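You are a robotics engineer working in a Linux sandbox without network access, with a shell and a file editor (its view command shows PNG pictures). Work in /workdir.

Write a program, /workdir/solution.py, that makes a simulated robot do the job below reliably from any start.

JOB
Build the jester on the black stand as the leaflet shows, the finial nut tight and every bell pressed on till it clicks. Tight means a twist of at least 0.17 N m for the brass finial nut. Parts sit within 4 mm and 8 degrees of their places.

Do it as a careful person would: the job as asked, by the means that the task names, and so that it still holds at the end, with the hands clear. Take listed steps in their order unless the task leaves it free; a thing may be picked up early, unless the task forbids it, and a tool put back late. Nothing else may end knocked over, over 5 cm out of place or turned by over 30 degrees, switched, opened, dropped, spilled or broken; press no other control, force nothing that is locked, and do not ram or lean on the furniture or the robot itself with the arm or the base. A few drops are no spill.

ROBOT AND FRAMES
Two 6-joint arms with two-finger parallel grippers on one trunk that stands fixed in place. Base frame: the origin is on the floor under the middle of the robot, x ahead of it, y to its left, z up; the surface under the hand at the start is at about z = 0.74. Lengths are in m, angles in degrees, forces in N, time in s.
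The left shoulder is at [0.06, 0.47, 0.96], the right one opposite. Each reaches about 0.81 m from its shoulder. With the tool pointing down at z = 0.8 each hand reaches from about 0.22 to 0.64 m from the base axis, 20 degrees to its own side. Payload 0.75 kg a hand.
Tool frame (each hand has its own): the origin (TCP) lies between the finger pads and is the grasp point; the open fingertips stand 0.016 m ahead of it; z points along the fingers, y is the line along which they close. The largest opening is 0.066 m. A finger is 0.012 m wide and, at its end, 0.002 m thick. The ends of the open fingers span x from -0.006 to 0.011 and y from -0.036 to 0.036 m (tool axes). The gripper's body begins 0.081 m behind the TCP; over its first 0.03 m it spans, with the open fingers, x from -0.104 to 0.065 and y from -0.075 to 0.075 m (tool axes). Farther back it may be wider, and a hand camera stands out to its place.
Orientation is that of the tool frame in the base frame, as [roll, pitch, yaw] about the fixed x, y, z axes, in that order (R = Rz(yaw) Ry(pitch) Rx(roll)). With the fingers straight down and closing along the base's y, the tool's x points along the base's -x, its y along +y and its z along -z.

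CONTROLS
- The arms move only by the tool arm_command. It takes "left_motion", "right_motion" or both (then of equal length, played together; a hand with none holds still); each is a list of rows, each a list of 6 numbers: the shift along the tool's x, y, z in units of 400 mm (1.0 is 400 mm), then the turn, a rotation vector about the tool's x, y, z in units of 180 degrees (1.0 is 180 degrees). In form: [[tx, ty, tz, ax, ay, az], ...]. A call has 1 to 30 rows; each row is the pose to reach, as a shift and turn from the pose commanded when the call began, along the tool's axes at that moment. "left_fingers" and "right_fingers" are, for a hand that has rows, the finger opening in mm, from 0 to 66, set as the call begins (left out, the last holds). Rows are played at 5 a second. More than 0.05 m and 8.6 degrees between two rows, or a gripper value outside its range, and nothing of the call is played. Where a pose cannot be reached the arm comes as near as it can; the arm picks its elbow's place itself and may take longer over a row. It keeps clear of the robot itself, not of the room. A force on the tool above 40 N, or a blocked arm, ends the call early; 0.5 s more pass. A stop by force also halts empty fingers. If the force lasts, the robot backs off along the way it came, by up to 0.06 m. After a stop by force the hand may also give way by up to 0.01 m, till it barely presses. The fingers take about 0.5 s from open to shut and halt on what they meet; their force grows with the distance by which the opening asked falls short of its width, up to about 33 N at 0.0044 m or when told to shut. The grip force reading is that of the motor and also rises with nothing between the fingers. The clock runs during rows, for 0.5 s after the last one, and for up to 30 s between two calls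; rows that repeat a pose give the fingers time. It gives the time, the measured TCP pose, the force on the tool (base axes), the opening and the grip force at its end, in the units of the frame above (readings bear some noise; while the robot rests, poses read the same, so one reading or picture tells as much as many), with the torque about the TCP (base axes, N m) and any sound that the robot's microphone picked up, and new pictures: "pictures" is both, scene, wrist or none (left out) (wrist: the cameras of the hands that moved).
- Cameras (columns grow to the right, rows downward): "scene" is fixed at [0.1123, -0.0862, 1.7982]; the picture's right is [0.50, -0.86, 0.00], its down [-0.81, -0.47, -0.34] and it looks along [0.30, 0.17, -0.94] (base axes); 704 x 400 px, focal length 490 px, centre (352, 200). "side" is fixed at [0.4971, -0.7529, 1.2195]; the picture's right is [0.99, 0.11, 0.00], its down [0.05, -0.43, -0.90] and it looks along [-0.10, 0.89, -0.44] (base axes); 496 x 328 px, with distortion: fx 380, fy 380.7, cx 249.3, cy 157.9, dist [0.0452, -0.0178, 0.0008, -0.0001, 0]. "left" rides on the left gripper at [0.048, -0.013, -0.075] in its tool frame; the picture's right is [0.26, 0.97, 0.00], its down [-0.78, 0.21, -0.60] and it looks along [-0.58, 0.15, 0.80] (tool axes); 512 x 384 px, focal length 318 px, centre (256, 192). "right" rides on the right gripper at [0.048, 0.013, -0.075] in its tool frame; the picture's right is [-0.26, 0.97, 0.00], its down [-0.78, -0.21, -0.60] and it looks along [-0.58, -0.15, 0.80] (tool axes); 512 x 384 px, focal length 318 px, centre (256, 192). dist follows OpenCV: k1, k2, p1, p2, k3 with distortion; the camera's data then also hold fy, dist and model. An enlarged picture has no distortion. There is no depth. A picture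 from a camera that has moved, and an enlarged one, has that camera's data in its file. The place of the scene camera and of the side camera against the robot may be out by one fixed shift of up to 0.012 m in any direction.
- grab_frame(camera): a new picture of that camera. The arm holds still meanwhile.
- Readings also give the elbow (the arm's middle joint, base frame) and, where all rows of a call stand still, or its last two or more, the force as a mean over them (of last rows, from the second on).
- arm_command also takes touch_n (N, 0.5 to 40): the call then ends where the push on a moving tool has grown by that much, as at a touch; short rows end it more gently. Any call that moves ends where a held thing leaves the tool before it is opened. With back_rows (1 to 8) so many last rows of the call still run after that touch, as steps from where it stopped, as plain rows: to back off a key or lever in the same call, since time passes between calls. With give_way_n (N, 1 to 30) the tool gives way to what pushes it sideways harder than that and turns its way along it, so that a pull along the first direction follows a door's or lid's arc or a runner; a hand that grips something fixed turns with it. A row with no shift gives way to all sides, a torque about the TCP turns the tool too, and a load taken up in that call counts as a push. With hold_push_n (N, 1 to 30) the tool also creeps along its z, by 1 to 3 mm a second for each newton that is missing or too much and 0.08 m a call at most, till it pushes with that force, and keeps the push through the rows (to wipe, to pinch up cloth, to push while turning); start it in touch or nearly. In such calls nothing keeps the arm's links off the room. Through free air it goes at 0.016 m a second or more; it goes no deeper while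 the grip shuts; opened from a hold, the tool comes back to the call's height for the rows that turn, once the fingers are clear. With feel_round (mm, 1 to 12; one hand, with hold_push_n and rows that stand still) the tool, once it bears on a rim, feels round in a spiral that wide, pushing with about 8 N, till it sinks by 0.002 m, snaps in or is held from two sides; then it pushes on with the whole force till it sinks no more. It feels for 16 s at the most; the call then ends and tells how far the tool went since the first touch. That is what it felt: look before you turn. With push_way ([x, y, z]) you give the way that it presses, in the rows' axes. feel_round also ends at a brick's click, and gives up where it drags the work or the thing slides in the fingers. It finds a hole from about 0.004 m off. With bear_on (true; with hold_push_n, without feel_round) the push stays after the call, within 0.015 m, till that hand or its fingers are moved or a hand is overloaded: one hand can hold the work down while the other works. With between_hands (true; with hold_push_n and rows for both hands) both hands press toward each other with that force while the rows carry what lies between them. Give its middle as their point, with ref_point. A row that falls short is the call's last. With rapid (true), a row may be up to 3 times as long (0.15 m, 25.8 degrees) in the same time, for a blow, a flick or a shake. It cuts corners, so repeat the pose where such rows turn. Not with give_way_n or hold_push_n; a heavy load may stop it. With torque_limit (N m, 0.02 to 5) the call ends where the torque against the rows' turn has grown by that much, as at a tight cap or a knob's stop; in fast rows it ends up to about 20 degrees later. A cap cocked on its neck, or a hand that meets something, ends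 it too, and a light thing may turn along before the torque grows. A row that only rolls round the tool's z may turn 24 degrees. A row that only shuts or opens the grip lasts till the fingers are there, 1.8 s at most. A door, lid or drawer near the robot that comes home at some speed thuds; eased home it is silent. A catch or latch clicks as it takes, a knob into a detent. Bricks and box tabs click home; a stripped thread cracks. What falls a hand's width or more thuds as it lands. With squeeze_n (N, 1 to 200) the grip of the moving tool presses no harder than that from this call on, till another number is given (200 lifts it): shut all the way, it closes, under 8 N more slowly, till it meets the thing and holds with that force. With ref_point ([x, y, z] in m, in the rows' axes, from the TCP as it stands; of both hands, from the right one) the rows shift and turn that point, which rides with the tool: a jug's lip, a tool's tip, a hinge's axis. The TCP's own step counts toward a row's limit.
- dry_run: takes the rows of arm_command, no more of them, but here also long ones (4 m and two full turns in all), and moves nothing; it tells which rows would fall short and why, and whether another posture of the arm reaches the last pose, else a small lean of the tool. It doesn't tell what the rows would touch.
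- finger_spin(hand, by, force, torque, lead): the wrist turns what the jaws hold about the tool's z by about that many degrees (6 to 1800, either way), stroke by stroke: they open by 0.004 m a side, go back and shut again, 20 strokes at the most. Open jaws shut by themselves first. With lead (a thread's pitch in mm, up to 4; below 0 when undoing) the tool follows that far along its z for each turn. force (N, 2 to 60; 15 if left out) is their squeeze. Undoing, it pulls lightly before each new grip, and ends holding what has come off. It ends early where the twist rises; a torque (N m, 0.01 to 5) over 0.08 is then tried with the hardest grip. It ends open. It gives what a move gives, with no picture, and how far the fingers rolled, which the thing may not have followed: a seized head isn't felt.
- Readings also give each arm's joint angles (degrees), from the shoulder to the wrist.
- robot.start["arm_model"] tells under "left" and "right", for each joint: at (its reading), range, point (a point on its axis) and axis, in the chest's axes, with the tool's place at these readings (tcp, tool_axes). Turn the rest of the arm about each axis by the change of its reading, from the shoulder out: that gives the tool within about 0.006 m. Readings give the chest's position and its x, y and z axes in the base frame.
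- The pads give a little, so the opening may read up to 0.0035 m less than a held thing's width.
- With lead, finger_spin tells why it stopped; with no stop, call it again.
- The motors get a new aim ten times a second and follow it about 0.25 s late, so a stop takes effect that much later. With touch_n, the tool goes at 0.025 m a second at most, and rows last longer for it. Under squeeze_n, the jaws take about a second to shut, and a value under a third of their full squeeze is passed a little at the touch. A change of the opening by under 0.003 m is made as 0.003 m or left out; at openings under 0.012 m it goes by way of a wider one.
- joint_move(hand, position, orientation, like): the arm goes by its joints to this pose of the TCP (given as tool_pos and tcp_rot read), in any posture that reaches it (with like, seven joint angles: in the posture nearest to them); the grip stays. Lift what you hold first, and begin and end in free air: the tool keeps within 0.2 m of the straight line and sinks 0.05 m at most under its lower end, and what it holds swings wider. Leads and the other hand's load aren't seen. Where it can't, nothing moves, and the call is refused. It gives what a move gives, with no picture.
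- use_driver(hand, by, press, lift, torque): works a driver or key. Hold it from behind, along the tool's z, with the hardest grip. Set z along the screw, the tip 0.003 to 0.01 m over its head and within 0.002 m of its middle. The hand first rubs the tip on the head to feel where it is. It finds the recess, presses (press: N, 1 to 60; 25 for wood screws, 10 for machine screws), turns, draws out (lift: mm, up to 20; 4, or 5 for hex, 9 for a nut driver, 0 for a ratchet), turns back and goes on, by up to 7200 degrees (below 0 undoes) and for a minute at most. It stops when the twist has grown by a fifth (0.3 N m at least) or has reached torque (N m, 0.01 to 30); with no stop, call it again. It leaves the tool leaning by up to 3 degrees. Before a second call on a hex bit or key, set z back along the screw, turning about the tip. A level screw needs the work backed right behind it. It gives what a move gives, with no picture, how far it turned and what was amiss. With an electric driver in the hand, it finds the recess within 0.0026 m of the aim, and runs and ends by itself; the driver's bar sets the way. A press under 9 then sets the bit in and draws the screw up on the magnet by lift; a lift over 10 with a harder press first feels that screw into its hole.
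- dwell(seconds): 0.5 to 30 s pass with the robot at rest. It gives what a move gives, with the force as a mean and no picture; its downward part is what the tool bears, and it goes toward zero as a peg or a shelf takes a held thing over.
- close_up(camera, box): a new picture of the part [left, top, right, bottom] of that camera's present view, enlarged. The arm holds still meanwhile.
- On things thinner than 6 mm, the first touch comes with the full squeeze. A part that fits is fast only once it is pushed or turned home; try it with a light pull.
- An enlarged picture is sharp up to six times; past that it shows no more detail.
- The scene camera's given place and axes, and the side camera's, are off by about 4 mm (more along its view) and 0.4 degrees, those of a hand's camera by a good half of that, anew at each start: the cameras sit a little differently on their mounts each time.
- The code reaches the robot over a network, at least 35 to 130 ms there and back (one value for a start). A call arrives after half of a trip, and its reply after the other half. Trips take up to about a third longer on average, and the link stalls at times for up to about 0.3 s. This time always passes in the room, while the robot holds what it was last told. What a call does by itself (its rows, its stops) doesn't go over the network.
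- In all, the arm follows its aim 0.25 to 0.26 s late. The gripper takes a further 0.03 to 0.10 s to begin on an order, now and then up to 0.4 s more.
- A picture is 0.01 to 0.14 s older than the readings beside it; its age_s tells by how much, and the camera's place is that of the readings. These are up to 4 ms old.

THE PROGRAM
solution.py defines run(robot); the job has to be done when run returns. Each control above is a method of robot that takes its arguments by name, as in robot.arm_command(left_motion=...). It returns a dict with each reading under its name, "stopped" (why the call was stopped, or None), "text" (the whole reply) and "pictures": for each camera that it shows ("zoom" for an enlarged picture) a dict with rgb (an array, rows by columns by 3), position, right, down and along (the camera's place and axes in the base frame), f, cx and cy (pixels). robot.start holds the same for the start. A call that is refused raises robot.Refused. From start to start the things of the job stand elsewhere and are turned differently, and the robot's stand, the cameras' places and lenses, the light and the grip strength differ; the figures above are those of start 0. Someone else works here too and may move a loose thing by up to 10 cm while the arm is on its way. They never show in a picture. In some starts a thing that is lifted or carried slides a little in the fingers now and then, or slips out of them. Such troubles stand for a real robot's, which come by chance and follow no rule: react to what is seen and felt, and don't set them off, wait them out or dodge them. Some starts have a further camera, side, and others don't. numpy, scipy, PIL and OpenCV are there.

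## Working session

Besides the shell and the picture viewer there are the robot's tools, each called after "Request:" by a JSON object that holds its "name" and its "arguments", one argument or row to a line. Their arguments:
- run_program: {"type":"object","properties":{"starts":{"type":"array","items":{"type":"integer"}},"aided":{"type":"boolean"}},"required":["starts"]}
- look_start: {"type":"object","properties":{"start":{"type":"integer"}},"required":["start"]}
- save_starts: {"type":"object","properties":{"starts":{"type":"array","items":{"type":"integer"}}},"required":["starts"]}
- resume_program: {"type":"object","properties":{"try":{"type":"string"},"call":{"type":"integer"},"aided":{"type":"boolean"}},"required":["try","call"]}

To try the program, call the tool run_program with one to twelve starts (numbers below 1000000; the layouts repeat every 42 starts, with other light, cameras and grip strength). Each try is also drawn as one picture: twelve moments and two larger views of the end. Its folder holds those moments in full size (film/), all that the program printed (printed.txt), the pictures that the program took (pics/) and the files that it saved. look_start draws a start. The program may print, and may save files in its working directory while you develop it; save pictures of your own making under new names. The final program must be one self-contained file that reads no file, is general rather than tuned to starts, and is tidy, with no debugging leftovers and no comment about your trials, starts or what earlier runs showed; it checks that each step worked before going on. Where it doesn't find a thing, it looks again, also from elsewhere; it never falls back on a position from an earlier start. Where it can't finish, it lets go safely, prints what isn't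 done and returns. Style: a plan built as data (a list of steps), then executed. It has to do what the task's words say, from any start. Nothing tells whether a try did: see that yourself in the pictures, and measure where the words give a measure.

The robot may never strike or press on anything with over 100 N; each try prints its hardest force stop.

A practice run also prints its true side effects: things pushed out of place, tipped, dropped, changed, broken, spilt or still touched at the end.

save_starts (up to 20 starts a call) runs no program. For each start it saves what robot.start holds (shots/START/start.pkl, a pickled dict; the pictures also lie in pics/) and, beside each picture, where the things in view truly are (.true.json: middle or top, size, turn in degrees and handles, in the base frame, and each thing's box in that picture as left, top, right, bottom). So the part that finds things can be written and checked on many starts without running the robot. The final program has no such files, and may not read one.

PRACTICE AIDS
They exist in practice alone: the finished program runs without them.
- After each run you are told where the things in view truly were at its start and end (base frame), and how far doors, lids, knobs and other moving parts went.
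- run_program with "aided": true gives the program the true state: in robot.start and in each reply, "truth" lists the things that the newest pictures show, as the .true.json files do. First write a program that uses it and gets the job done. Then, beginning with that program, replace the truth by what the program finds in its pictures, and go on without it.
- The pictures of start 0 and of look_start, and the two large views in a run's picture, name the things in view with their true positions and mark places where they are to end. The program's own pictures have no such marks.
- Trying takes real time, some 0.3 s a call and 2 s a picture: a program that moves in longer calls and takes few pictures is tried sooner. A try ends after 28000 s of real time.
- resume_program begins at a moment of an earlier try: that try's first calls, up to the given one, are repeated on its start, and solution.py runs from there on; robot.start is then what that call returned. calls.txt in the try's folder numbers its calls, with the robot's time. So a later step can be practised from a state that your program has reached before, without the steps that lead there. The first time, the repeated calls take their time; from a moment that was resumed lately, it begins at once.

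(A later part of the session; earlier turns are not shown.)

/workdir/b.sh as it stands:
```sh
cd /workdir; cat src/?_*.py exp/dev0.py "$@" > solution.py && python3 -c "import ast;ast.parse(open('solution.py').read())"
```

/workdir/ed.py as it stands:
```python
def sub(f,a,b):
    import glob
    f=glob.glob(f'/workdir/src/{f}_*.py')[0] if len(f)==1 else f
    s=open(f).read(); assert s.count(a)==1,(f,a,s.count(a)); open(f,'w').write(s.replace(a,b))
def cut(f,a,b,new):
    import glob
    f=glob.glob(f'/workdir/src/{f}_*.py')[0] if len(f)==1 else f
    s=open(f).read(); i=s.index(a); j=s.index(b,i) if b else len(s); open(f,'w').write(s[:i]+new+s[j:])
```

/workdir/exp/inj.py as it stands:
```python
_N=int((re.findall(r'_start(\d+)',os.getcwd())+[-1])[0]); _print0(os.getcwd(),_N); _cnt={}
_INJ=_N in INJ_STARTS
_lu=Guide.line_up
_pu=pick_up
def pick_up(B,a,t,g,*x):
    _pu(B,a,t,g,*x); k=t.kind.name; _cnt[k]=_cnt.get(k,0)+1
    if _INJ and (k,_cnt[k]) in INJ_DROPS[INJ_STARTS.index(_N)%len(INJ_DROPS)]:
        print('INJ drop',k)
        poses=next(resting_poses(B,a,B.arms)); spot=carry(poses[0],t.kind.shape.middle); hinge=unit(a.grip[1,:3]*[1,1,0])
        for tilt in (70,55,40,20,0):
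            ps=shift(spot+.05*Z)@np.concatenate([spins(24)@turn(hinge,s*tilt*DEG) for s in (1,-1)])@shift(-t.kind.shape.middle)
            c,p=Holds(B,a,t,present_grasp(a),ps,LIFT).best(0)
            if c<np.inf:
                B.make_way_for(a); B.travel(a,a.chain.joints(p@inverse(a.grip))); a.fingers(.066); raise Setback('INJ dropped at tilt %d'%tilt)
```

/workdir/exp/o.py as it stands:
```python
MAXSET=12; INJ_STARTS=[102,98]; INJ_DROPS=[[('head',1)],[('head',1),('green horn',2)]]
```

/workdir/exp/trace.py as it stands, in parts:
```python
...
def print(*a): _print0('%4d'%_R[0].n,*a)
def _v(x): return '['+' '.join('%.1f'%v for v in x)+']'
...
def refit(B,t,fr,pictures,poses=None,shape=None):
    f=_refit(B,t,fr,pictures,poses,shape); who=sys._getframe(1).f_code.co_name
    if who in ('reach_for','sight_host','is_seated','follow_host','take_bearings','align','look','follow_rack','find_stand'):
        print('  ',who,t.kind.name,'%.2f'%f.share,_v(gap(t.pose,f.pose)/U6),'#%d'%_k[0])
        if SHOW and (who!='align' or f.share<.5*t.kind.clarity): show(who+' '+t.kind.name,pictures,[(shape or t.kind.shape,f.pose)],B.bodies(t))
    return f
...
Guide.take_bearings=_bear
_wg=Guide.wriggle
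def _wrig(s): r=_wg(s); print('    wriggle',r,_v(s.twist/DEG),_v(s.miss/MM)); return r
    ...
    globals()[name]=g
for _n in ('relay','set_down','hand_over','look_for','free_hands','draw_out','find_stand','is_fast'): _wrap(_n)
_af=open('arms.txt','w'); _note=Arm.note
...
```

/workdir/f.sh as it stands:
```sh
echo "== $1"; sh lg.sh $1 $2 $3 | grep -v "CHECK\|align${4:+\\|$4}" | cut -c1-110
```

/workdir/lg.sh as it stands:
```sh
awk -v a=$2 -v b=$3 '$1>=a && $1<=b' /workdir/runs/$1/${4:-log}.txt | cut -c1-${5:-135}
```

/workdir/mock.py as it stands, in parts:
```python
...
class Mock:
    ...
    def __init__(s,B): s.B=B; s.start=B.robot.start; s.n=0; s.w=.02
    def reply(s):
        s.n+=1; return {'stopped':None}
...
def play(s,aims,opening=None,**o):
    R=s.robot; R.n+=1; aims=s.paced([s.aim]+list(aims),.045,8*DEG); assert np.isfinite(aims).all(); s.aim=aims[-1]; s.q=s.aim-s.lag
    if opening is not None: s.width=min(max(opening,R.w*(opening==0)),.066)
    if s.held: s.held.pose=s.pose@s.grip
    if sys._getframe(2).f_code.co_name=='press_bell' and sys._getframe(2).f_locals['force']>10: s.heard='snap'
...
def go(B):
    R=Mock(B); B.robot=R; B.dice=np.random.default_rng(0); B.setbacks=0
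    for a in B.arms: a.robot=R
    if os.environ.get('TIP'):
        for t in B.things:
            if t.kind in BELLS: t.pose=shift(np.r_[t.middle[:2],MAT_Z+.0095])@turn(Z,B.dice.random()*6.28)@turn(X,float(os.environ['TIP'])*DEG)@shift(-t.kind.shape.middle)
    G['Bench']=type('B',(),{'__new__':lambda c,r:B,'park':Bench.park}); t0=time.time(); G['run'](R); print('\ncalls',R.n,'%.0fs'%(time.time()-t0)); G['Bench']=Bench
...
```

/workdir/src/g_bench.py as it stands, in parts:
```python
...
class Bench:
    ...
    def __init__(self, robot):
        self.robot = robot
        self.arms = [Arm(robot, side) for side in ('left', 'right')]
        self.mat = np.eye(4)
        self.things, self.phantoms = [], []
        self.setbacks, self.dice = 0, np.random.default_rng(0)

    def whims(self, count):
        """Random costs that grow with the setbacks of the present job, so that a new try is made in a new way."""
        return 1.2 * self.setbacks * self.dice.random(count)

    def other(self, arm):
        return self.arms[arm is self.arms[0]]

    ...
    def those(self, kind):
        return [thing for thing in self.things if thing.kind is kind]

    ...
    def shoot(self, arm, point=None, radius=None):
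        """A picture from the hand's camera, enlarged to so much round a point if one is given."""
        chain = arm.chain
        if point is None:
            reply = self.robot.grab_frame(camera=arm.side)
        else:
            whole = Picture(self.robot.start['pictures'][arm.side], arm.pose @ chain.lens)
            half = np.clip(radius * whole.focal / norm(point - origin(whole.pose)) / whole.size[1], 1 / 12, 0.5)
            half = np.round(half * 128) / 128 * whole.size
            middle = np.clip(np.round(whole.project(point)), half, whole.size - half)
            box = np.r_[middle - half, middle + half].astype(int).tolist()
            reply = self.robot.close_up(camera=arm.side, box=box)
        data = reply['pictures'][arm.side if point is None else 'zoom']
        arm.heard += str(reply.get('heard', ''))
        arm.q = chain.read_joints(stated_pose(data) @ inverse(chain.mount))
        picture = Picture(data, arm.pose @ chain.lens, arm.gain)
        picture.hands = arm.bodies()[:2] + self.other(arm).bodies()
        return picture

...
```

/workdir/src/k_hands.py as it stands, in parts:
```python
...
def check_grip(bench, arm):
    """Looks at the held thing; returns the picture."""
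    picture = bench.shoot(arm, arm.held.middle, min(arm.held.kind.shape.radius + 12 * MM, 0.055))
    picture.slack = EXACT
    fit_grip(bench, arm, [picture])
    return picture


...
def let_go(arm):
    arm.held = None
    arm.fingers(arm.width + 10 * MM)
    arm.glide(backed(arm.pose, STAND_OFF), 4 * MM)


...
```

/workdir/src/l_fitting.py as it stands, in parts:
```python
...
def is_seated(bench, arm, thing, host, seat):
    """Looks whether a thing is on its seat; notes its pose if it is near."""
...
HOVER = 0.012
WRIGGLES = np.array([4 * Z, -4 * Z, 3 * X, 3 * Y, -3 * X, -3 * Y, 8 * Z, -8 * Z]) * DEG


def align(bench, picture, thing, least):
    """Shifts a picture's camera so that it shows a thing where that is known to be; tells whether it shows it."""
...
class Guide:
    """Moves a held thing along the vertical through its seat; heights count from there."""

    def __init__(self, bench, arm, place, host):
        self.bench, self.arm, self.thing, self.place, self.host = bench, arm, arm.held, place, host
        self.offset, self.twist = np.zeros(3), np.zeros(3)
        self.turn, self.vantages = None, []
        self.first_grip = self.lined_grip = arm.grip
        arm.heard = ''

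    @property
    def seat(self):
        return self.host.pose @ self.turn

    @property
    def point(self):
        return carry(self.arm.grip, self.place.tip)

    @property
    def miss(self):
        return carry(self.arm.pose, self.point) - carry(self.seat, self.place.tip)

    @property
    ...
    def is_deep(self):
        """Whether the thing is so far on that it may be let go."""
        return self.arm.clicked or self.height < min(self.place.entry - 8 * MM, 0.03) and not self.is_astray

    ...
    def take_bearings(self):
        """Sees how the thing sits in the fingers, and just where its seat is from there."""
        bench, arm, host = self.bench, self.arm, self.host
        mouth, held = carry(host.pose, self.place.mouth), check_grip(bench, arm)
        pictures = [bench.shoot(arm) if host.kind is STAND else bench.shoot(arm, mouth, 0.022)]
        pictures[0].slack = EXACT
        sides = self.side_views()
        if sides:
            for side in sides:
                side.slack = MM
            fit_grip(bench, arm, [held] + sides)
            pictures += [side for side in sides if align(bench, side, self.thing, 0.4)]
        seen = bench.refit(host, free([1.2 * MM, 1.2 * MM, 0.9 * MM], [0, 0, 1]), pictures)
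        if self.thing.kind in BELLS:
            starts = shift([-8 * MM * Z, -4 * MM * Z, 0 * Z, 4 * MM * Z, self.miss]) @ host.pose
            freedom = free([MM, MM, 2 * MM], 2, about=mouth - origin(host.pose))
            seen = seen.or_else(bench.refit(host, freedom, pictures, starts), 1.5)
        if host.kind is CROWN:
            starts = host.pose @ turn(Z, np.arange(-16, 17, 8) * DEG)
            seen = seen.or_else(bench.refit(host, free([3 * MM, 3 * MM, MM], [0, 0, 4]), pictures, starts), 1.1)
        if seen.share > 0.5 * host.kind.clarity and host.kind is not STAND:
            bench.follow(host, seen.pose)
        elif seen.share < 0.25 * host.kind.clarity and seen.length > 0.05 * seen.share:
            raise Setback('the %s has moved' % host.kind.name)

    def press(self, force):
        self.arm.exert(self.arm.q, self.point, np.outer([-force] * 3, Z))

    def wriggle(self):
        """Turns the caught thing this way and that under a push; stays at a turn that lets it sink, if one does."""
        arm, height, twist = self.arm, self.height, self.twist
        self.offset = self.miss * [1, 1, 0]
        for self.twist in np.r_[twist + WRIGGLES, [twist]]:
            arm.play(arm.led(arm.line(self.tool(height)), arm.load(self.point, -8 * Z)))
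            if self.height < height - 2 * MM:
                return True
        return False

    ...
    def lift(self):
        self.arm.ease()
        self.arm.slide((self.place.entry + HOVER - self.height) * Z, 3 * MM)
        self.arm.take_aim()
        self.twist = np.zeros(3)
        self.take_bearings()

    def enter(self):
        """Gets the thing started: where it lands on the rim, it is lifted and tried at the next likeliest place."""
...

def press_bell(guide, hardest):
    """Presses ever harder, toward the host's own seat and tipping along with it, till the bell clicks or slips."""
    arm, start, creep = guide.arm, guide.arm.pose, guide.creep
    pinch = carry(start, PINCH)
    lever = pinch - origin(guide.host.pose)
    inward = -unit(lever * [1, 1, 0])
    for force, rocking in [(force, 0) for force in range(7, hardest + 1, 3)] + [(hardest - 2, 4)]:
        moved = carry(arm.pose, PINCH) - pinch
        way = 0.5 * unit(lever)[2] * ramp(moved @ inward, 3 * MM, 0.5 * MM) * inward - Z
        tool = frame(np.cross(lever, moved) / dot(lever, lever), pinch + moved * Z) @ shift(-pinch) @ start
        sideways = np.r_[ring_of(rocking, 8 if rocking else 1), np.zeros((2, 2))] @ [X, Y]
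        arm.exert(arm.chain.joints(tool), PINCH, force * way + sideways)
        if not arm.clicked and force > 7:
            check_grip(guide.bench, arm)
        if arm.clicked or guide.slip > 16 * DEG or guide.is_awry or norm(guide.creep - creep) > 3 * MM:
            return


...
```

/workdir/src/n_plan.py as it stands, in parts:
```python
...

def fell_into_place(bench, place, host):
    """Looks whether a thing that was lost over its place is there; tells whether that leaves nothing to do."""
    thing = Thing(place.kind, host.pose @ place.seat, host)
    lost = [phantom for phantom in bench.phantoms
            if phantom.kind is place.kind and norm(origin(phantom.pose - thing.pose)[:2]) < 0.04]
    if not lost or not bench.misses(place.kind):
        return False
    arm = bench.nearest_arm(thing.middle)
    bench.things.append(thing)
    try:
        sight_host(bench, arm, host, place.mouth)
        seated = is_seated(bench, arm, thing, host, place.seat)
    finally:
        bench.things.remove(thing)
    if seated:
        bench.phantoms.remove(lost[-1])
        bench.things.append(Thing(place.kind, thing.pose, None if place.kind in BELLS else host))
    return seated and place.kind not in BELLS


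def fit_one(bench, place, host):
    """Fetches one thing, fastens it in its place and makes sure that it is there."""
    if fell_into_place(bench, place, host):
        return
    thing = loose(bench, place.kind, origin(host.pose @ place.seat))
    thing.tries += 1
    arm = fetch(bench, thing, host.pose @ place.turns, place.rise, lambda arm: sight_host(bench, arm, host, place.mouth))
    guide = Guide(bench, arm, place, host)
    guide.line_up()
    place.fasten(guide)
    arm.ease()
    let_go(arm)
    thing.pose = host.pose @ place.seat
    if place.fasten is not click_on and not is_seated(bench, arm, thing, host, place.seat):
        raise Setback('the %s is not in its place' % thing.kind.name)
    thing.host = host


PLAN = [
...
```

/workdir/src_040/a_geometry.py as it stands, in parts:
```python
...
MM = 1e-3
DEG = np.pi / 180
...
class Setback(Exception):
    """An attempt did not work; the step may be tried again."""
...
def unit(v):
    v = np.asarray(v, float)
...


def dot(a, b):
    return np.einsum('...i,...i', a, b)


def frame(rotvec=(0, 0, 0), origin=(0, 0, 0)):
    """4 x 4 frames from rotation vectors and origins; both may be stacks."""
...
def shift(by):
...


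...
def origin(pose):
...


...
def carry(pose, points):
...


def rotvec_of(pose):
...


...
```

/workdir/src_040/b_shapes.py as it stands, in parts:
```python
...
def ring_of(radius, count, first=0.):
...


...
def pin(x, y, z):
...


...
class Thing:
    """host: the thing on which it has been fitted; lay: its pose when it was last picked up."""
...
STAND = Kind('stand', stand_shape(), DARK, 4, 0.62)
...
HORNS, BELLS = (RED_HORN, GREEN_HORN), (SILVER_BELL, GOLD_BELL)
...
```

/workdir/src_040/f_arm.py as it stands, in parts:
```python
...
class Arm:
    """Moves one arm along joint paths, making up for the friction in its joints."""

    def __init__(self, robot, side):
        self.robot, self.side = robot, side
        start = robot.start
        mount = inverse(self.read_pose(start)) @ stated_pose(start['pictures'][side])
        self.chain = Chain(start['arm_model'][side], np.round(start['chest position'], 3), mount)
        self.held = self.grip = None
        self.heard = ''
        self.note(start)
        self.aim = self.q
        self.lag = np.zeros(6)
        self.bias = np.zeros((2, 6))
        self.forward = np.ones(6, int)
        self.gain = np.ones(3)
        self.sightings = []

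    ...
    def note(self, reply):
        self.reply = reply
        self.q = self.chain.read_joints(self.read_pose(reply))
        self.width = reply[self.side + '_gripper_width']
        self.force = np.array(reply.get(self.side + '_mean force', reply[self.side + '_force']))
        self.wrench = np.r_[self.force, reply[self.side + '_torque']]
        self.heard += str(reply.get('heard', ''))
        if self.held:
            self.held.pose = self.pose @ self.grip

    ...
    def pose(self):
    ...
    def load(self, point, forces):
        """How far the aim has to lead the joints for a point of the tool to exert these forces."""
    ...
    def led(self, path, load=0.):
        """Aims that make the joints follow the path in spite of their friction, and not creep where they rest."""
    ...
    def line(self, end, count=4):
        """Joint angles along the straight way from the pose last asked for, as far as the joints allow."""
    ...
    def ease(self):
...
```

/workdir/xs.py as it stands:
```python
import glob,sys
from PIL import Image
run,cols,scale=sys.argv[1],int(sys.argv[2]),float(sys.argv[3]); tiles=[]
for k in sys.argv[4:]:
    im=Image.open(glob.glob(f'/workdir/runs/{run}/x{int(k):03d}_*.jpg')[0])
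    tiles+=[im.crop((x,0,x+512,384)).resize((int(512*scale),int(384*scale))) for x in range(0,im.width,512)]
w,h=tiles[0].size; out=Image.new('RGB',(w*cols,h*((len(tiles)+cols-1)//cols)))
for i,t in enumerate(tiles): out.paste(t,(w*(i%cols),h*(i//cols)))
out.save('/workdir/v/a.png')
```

```bash
cd /workdir && grep -n -A4 "^def ring_of\|^def frame\|^def nudged\|^def gap" src/*.py | cut -d- -f3- | cut -c1-150; cp -r src src_042; python3 - <<'EOF'
from ed import *
cut('l','def press_bell',None,'''def press_bell(guide):
    """Presses ever harder, tipping along with the host and rocking round, as a bell clicks only when square to its pin."""
    arm, bell, creep = guide.arm, guide.thing, guide.creep
    foot, upright = origin(bell.pose), frame(rotvec_of(arm.pose))
    lever = foot - origin(guide.host.pose)
    for force, rocking in PRESSES:
        guide.press(force)
        moved = origin(bell.pose) - foot
        for tilt in rocking * ROCKING_ROUND[:8 if rocking else 1]:
            if arm.clicked or norm(origin(bell.pose) - foot) > 0.015:
                return
            tool = frame(np.cross(lever, moved) / dot(lever, lever) + tilt, foot + moved) @ upright @ shift(-guide.point)
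            guide.bear(tool, force)
        if not arm.clicked:
            check_grip(guide.bench, arm)
        if arm.clicked or guide.slip > 18 * DEG or guide.is_awry or norm(guide.creep - creep) > 4 * MM:
            return


def click_on(guide):
    for attempt in range(5):
        guide.enter()
        if not guide.arm.clicked:
            guide.take_bearings()
            centred = norm(guide.miss[:2]) < (1.3 + 0.4 * attempt) * MM and guide.slip < 10 * DEG
            if centred and guide.height < guide.place.entry + (1 + attempt) * MM:
                press_bell(guide)
        if guide.arm.clicked:
            guide.thing.host = guide.host
            return
        guide.lift()
        if guide.is_awry:
            break
    raise Setback('the %s does not click' % guide.thing.kind.name)
''')
sub('l','''WRIGGLES = np.array([4 * Z, -4 * Z, 3 * X, 3 * Y, -3 * X, -3 * Y, 8 * Z, -8 * Z]) * DEG
''','''WRIGGLES = np.array([4 * Z, -4 * Z, 3 * X, 3 * Y, -3 * X, -3 * Y, 8 * Z, -8 * Z]) * DEG
ROCKING_ROUND = np.r_[ring_of(DEG, 6), [[DEG, 0], [0, 0]]] @ [X, Y]
PRESSES = [(7, 0), (8, 3.5), (9.5, 7), (11, 3.5), (13, 6), (16, 3), (19, 3)]
''')
sub('l','''    def wriggle(self):''','''    def bear(self, tool, force):
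        """Goes to a pose while pressing down."""
        self.arm.play(self.arm.led(self.arm.line(tool), self.arm.load(self.point, -force * Z)))

    def wriggle(self):''')
sub('l','''        arm, height, twist = self.arm, self.height, self.twist
''','''        height, twist = self.height, self.twist
''')
sub('l','''            arm.play(arm.led(arm.line(self.tool(height)), arm.load(self.point, -8 * Z)))
''','''            self.bear(self.tool(height), 8)
''')
EOF
```

```text
src/a_geometry.py:43:def frame(rotvec=(0, 0, 0), origin=(0, 0, 0)):
    """4 x 4 frames from rotation vectors and origins; both may be stacks."""
    rotvec, origin = np.broadcast_arrays(np.asarray(rotvec, float), np.asarray(origin, float))
    lead = rotvec.shape[:-1]
    out = np.zeros(lead + (4, 4))

src/a_geometry.py:88:def gap(start, end):
    """Shift and turn (outer axes, about the frame's own origin) that lead from start to end."""
    return np.concatenate([origin(end) - origin(start), rotvec_of(end @ inverse(start))], -1)


src/a_geometry.py:93:def nudged(pose, step):
    """The converse of gap."""
    step = np.asarray(step, float)
    out = frame(step[..., 3:]) @ pose
    out[..., :3, 3] = origin(pose) + step[..., :3]

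src/b_shapes.py:86:def ring_of(radius, count, first=0.):
    angles = first + np.arange(count) * 2 * np.pi / count
    return radius * np.stack([np.cos(angles), np.sin(angles)], -1)
```

```bash
cd /workdir && python3 - <<'EOF'
from ed import *
sub('l','''        if guide.arm.clicked:
            guide.thing.host = guide.host
            return
''','''        if guide.arm.clicked:
            return
''')
sub('l','''        self.first_grip = self.lined_grip = arm.grip
        arm.heard = ''
''','''        self.first_grip = self.lined_grip = arm.grip
        self.host_at_rest = host.pose
        bench.sounds.clear()
''')
sub('l','''        if seen.share > 0.5 * host.kind.clarity and host.kind is not STAND:
            bench.follow''','''        dangles = carry(seen.pose - self.host_at_rest, self.place.mouth)[2] > 6 * MM
        if seen.share > 0.5 * host.kind.clarity and host.kind is not STAND and not dangles:
            bench.follow''')
sub('f','''    def __init__(self, robot, side):
        self.robot, self.side = robot, side
''','''    def __init__(self, robot, side, sounds):
        self.robot, self.side, self.sounds = robot, side, sounds
''')
sub('f','''        self.heard = ''
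''','')
sub('f','''        self.heard += str(reply.get('heard', ''))
''','''        self.sounds.add(str(reply.get('heard')))
''')
sub('f','''    @property
    def clicked(self):
        return 'snap' in self.heard or 'click' in self.heard

''','')
sub('g','''        self.robot = robot
        self.arms = [Arm(robot, side) for side in ('left', 'right')]
''','''        self.robot, self.sounds = robot, set()
        self.arms = [Arm(robot, side, self.sounds) for side in ('left', 'right')]
''')
sub('g','''    def whims(self, count):''','''    @property
    def clicked(self):
        return any('snap' in sound or 'click' in sound for sound in self.sounds)

    def whims(self, count):''')
sub('g','''        arm.heard += str(reply.get('heard', ''))
''','''        self.sounds.add(str(reply.get('heard')))
''')
s=open('src/l_fitting.py').read()
s=s.replace('self.arm.clicked','self.bench.clicked').replace('guide.arm.clicked','guide.bench.clicked').replace('arm.clicked','bench.clicked')
s=s.replace("    arm, bell, creep = guide.arm, guide.thing, guide.creep","    bench, arm, bell, creep = guide.bench, guide.arm, guide.thing, guide.creep").replace("check_grip(guide.bench, arm)","check_grip(bench, arm)")
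open('src/l_fitting.py','w').write(s)
cut('n','def fell_into_place','    lost = [','''def is_filled(bench, place, host):
    """Whether a place has its thing, be it one that was lost over it."""
    thing = Thing(place.kind, host.pose @ place.seat, host)
    if any(other.host and norm(other.middle - thing.middle) < 0.015 for other in bench.those(place.kind)):
        return True
''')
sub('n','if fell_into_place(bench, place, host):','if is_filled(bench, place, host):')
sub('n','''    place.fasten(guide)
    arm.ease()
    let_go(arm)
    thing.pose = host.pose @ place.seat
    if place.fasten is not click_on and not is_seated(bench, arm, thing, host, place.seat):
''','''    try:
        place.fasten(guide)
    finally:
        if thing.kind in BELLS and bench.clicked:
            arm.held, thing.host, thing.pose = None, host, guide.seat
    arm.ease()
    let_go(arm)
    if not thing.host and not is_seated(bench, arm, thing, host, place.seat):
''')
EOF
grep -n "heard\|clicked" src/*.py exp/trace.py mock.py | cut -c1-160
```

```text
src/f_arm.py:37:        self.sounds.add(str(reply.get('heard')))
src/g_bench.py:84:    def clicked(self):
src/g_bench.py:163:        self.sounds.add(str(reply.get('heard')))
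src/l_fitting.py:148:        return self.bench.clicked or self.height < min(self.place.entry - 8 * MM, 0.03) and not self.is_astray
src/l_fitting.py:251:            if self.height < goal + 1.4 * MM or self.bench.clicked or self.is_astray:
src/l_fitting.py:323:            if bench.clicked or norm(origin(bell.pose) - foot) > 0.015:
src/l_fitting.py:327:        if not bench.clicked:
src/l_fitting.py:329:        if bench.clicked or guide.slip > 18 * DEG or guide.is_awry or norm(guide.creep - creep) > 4 * MM:
src/l_fitting.py:336:        if not guide.bench.clicked:
src/l_fitting.py:341:        if guide.bench.clicked:
src/n_plan.py:109:        if thing.kind in BELLS and bench.clicked:
mock.py:18:    if sys._getframe(2).f_code.co_name=='press_bell' and sys._getframe(2).f_locals['force']>10: s.heard='snap'
```

```bash
cd /workdir && sh f.sh 042_start96 60 210 'grip\|bearings\|sink\|press' | cut -c1-150 | head -40; sh f.sh 042_start91 1226 1345 'align\|take_b' | cut -c1-150 | head -60
```

```text
== 042_start96
  60    follow_host stand 0.63 [-0.1 -0.3 0.0 0.0 0.0 -0.0] #0
  60    sight_host stand 0.74 [-0.1 0.0 -0.5 0.0 0.0 2.7] #1
  60    sight_host stand 0.75 [-0.1 -0.0 -0.5 0.0 0.0 2.4] #2
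  61 Done: clear the space round the stand
  61 FIT ruff t 128 real 152
  69    inspect ruff 0.49 [527.4 275.3 756.9] moved 0.3 tilt 0 #3
  77    follow_host stand 0.63 [-0.1 0.1 0.0 0.0 0.0 0.0] #4
  77    sight_host stand 0.77 [-0.1 0.2 0.1 0.0 0.0 0.1] #5
  77    sight_host stand 0.77 [-0.2 0.2 0.1 0.0 0.0 -0.6] #6
  77   take left ruff cost 0.4 w 30/40 lean 30 tilt 0 [-0.1 0.3 11.5]
  82    reach_for ruff 0.02 [-3.0 0.2 -0.2 -0.0 0.2 -1.3] #7
  82 Setback: the ruff has moved
  82   free_hands
  86 FIT ruff t 160 real 178
  95    inspect ruff 0.02 [527.4 275.3 756.9] moved 0.0 tilt 0 #8
  95 Setback: the ruff is not where it was
  95   free_hands
  99 FIT ruff t 177 real 190
  99   look_for
 150    inspect ruff 0.52 [536.2 351.2 756.9] moved 0.3 tilt 0 #9
 158    follow_host stand 0.66 [0.0 0.0 0.0 0.0 0.0 -0.0] #10
 158    sight_host stand 0.82 [0.1 0.0 -0.1 0.0 0.0 -0.3] #11
 158    sight_host stand 0.82 [0.0 0.0 -0.1 0.0 0.0 -0.5] #12
 158   take left ruff cost 0.4 w 30/40 lean 30 tilt 0 [-0.1 0.2 11.5]
 163    reach_for ruff 0.40 [-0.1 0.1 0.1 0.1 -0.1 0.0] #13
 167    shut w 28.3 [0.4 -0.0 0.5]
 206    follow_host stand 0.63 [0.1 0.2 0.0 0.0 0.0 -0.0] #17
 206    is_seated ruff 0.48 [0.2 -0.2 0.5 -0.0 -0.0 0.2] #18
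 207 Done: put the ruff on the post
 207 FIT silver bell t 390 real 344
== 042_start91
1226    look nut 0.38 [0.0 0.0 -0.0 0.0 -0.0 1.5] #206
1226    look 180 lean 0 h -0.56 turned 1.5 yaw 122.2 [439.1 97.5 893.7] TRUE nut 28.0 crown -58.0 stand -55.0 
1226 The nut is tight with 0.26 N m
1237    follow_face [0.0 0.0 0.0 0.0 -0.0 0.0] #208
1238 Done: screw the nut tight
1238 FIT red horn t 2098 real 2284
1248    follow_rack rack 0.69 [-0.3 -0.1 0.0 0.0 0.0 0.0] #209
1248    inspect red horn 0.58 [516.4 -75.0 796.5] moved 0.5 tilt 2 #210
1256    follow_host crown 0.30 [0.2 -0.0 -0.7 0.1 0.4 0.1] #211
1256    sight_host crown 0.52 [-0.3 -0.1 0.4 0.0 -0.0 -0.0] #212
1256    sight_host crown 0.52 [-0.3 -0.1 0.4 -0.0 -0.0 -0.0] #213
1256   take right red horn cost 0.6 w 13/22 lean 44 tilt 40 [21.8 0.1 38.2]
1261    reach_for red horn 0.60 [0.2 -0.4 -0.2 0.5 -0.6 -0.2] #214
1269    shut w 13.3 [0.5 0.0 0.7]
1269   draw_out
1270    grip1 0.52 [-0.2 0.5 0.1 -0.2 -0.5 0.1] w 13.3 #215
1271    look rack 0.63 [0.2 -0.4 -0.3 0.1 0.2 0.1] #216
1273    grip1 0.49 [0.0 -0.1 0.1 -1.3 -1.3 0.4] w 13.2 #217
1274    look rack 0.67 [-0.6 -0.6 0.7 -0.4 0.2 -0.4] #218
1276    grip1 0.49 [0.3 -0.1 0.1 -2.0 -2.4 -0.3] w 13.0 #219
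1277    look rack 0.65 [-0.1 -0.1 0.1 -0.0 0.1 -0.0] #220
1279    grip1 0.46 [-0.0 -0.1 0.1 -2.3 -0.5 -0.7] w 13.0 #221
1280    look rack 0.61 [-0.0 -0.4 -0.2 0.1 -0.1 0.0] #222
1282    grip1 0.48 [-0.3 -0.1 0.2 -0.5 -0.5 0.0] w 13.0 #223
1283    look rack 0.63 [-0.0 -0.3 -0.0 0.1 -0.1 -0.0] #224
1285    grip1 0.48 [0.0 0.0 0.0 0.0 -0.3 0.0] w 13.0 #225
1286    look rack 0.65 [0.2 -0.1 -0.3 0.2 -0.1 0.0] #226
1287    follow_rack rack 0.65 [-0.0 -0.2 0.0 0.0 0.0 -0.0] #227
1290    grip1 0.51 [-0.0 -0.0 -0.0 -0.1 0.0 -0.0] w 13.0 #228
1298    grip1 0.56 [0.1 0.0 -0.1 -0.3 0.1 -0.2] w 13.0 #229
1308    grip3 0.57 [-0.1 -0.0 0.1 0.1 0.1 0.1] w 13.0 #230
1308    bearings [-0.1 -0.2 26.8] slip 0 vantages 2
1316     press 5 [9.0 -3.2 15.7] F [-4.8 -10.4 4.5]
1317     press 8 [10.6 -6.5 14.1] F [0.5 -3.2 8.8]
1317    sink [1.3 1.0 23.9] -> [10.6 -6.5 14.1] False F [0.5 -3.2 8.8] lean 37
1321    grip1 0.58 [0.1 -0.1 0.3 -5.7 11.9 -0.3] w 13.0 #233
1328    grip3 0.59 [-0.7 -0.1 0.5 -0.5 1.9 0.1] w 13.0 #234
1328    bearings [0.4 1.3 33.6] slip 12 vantages 2
1328 Setback: the red horn cannot be seated as it is held
1328   free_hands
1333    grip1 0.63 [-0.1 0.0 0.0 -0.5 0.4 -0.3] w 13.0 #237
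1333   set_down
1344 FIT red horn t 2269 real 2490
```

```bash
cd /workdir && sh lg.sh 042_start96 776 840 | cut -c1-130; sh lg.sh 042_start94 807 840 | cut -c1-130;  sh lg.sh 042_start91 1710 1780 | cut -c1-130 | head -12; python3 xs.py 042_start96 4 0.6 $(sh lg.sh 042_start96 790 812 | grep -o '#[0-9]*' | tr -d '#' | tail -4)
```

```text
 776    >> 776 stopped in row 9 (right hand): the held thing left the tool; the commanded pose is now the measured one
 776 Setback: the right arm was stopped: stopped in row 9 (right hand): the held thing left the tool; the commanded pose is now th
 776 CHECKPOINT 776 setback
 776   free_hands
 782 FIT silver bell t 1388 real 1523
 794    follow_host ruff 0.02 [5.9 -0.6 -1.2 1.0 -0.2 -4.7] #177
 794   find_stand
 811    find_stand ruff 0.02 [-2.1 -5.4 0.0 0.0 -0.0 4.5] #178
 811    find_stand ruff 0.02 [-2.8 -1.3 0.0 0.0 0.0 -2.2] #179
 811    follow_face [0.0 0.0 0.0 0.0 0.0 -0.0] #180
 811    sight_host ruff 0.02 [0.3 -0.1 -0.1 0.0 -0.0 1.5] #181
 811 Setback: the ruff is not where it was
 811 CHECKPOINT 811 setback
 811   free_hands
 815 FIT silver bell t 1454 real 1563
 823    follow_host ruff 0.03 [-0.5 -0.2 2.6 -1.3 -2.0 -3.7] #182
 823   find_stand
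 839    find_stand ruff 0.03 [0.2 -4.6 0.0 0.0 0.0 0.1] #183
 839    find_stand ruff 0.04 [0.0 -4.1 0.0 0.0 0.0 -5.2] #184
 839    follow_face [0.0 0.0 0.0 0.0 0.0 -0.0] #185
 839    sight_host ruff 0.01 [0.1 0.9 0.5 0.0 -0.0 1.0] #186
 839 Setback: the ruff is not where it was
 839 CHECKPOINT 839 setback
 839   free_hands
 807    >> 807 stopped in row 12 (left hand): the held thing left the tool; the commanded pose is now the measured one
 807 Setback: the left arm was stopped: stopped in row 12 (left hand): the held thing left the tool; the commanded pose is now the
 807 CHECKPOINT 807 setback
 807   free_hands
 811 FIT silver bell t 1446 real 1509
 820    follow_host ruff 0.03 [0.6 1.2 -0.5 2.4 1.9 -3.7] #184
 820   find_stand
 837    find_stand ruff 0.02 [0.7 5.1 0.0 -0.0 0.0 -1.4] #185
 837    find_stand ruff 0.03 [-1.2 0.5 0.0 -0.0 -0.0 -2.2] #186
 837    follow_face [0.0 0.0 0.0 0.0 0.0 -0.0] #187
 837    sight_host ruff 0.03 [1.1 0.9 0.2 -0.0 0.0 -0.2] #188
 837 Setback: the ruff is not where it was
 837 CHECKPOINT 837 setback
 837   free_hands
1717    follow_host crown 0.24 [0.3 -1.0 -1.3 -0.2 -0.3 -0.2] #289
1717    is_seated green horn 0.44 [-0.5 0.3 0.7 1.1 -1.8 1.0] #290
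1718 CHECKPOINT 1718 green horn
1718 FIT red horn t 3085 real 3207
1728    inspect red horn 0.01 [327.1 -129.8 790.1] moved 0.0 tilt 2 #291
1728 Setback: the red horn is not where it was
1728 CHECKPOINT 1728 setback
1728   free_hands
1732 FIT red horn t 3106 real 3222
1732   look_for
1753    inspect red horn 0.70 [331.7 -116.6 756.4] moved 2.6 tilt 90 #292
1763    follow_host crown 0.38 [-0.3 0.3 1.1 -0.2 -0.1 0.1] #293
```

View /workdir/v/a.png

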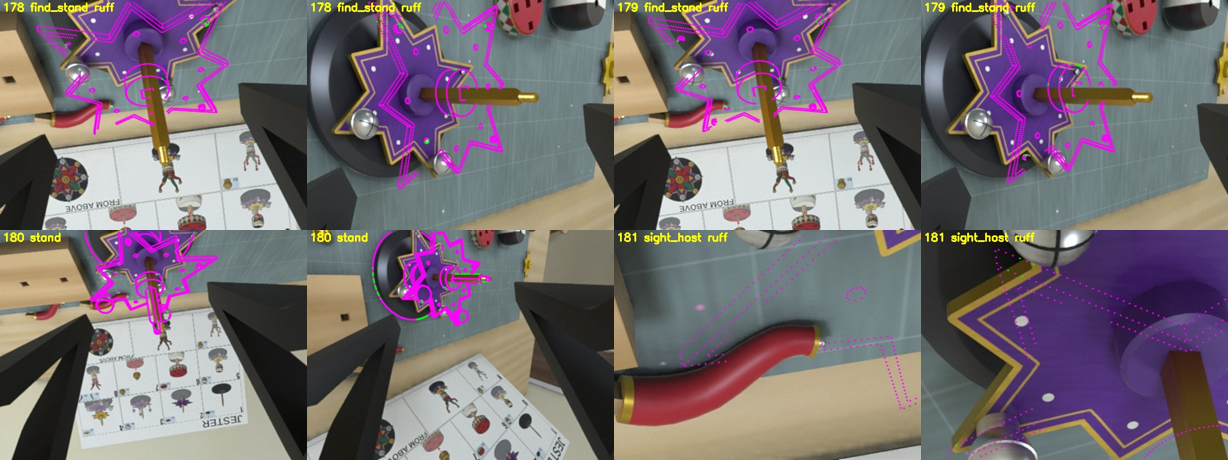

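```bash
cd /workdir && python3 - <<'EOF'
from ed import *
sub('exp/trace.py',",'find_stand','is_fast')",",'find_stand')")
sub('exp/trace.py',"_wg=Guide.wriggle","""_br=Guide.bear
def _bear2(s,T,F):
    _br(s,T,F); L=sys._getframe(1).f_locals
    if 'rocking' in L:
        out=unit(L['lever']*[1,1,0]); M=np.array([out,np.cross(Z,out),Z])
        print('    rock',F,'lean',_v((M@np.cross(L['tilt'],Z))[:2]/DEG),'at',_v(M@(origin(s.thing.pose)-L['foot'])/MM),'F',_v(M@s.arm.force),'y',_v(M@s.arm.pose[:3,1]),'CLICK'*s.bench.clicked)
Guide.bear=_bear2
_wg=Guide.wriggle""")
sub('mock.py',"s.heard='snap'","s.sounds.add('snap')")
sub('mock.py',"    for a in B.arms: a.robot=R","    B.sounds=set()\n    for a in B.arms: a.robot=R; a.sounds=B.sounds")
EOF
(sh mk.sh 0 & sh mk.sh 3; wait); tail -n 4 m0.txt m3.txt; sh b.sh exp/trace.py exp/o.py exp/inj.py; sh f.sh 042_start98 551 700 'grip\|bearings\|sink\|press\|_host' | cut -c1-150 | head -40
```

```text
==> m0.txt <==
  r gold bell lean 34 put lean 37 witness az 86 el 26 d 0.21
  l gold bell lean 15 put lean 15 witness az -95 el 22 d 0.21Done: press the gold bells on the horns

calls 1359 86s

==> m3.txt <==
  l gold bell lean 15 put lean 15 witness az -95 el 24 d 0.21
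  l gold bell lean 3 put lean 7 witness az -93 el 15 d 0.16Done: press the gold bells on the horns

calls 1397 115s
== 042_start98
 551 Setback: INJ dropped at tilt 70
 551   free_hands
 555 FIT head t 952 real 856
 555   look_for
 579    inspect head 0.61 [342.9 -110.5 776.7] moved 1.9 tilt 80 #103
 590   take left head cost 0.4 w 56/66 lean 50 tilt 1 [2.8 0.8 26.0]
 596    reach_for head 0.61 [-0.4 0.6 -1.1 0.7 -0.3 -0.2] #107
 603    shut w 54.2 [0.4 0.0 -0.0]
 642    is_seated head 0.61 [0.6 0.0 0.4 -0.0 -0.3 0.1] #112
 643 Done: put the head on the post
 643 FIT crown t 1119 real 980
 651    inspect crown 0.40 [301.8 104.9 759.8] moved 0.4 tilt 0 #113
 659   take left crown cost 0.1 w 60/66 lean 15 tilt 0 [-0.7 -0.4 9.2]
 664    reach_for crown 0.44 [-0.1 0.2 -0.1 0.0 0.3 0.0] #117
 670    shut w 58.6 [1.0 0.0 -0.8]
```

```bash
cd /workdir && echo "MAXSET=12" > exp/o.py && sh b.sh exp/trace.py exp/o.py && echo ok
```

```text
ok
```

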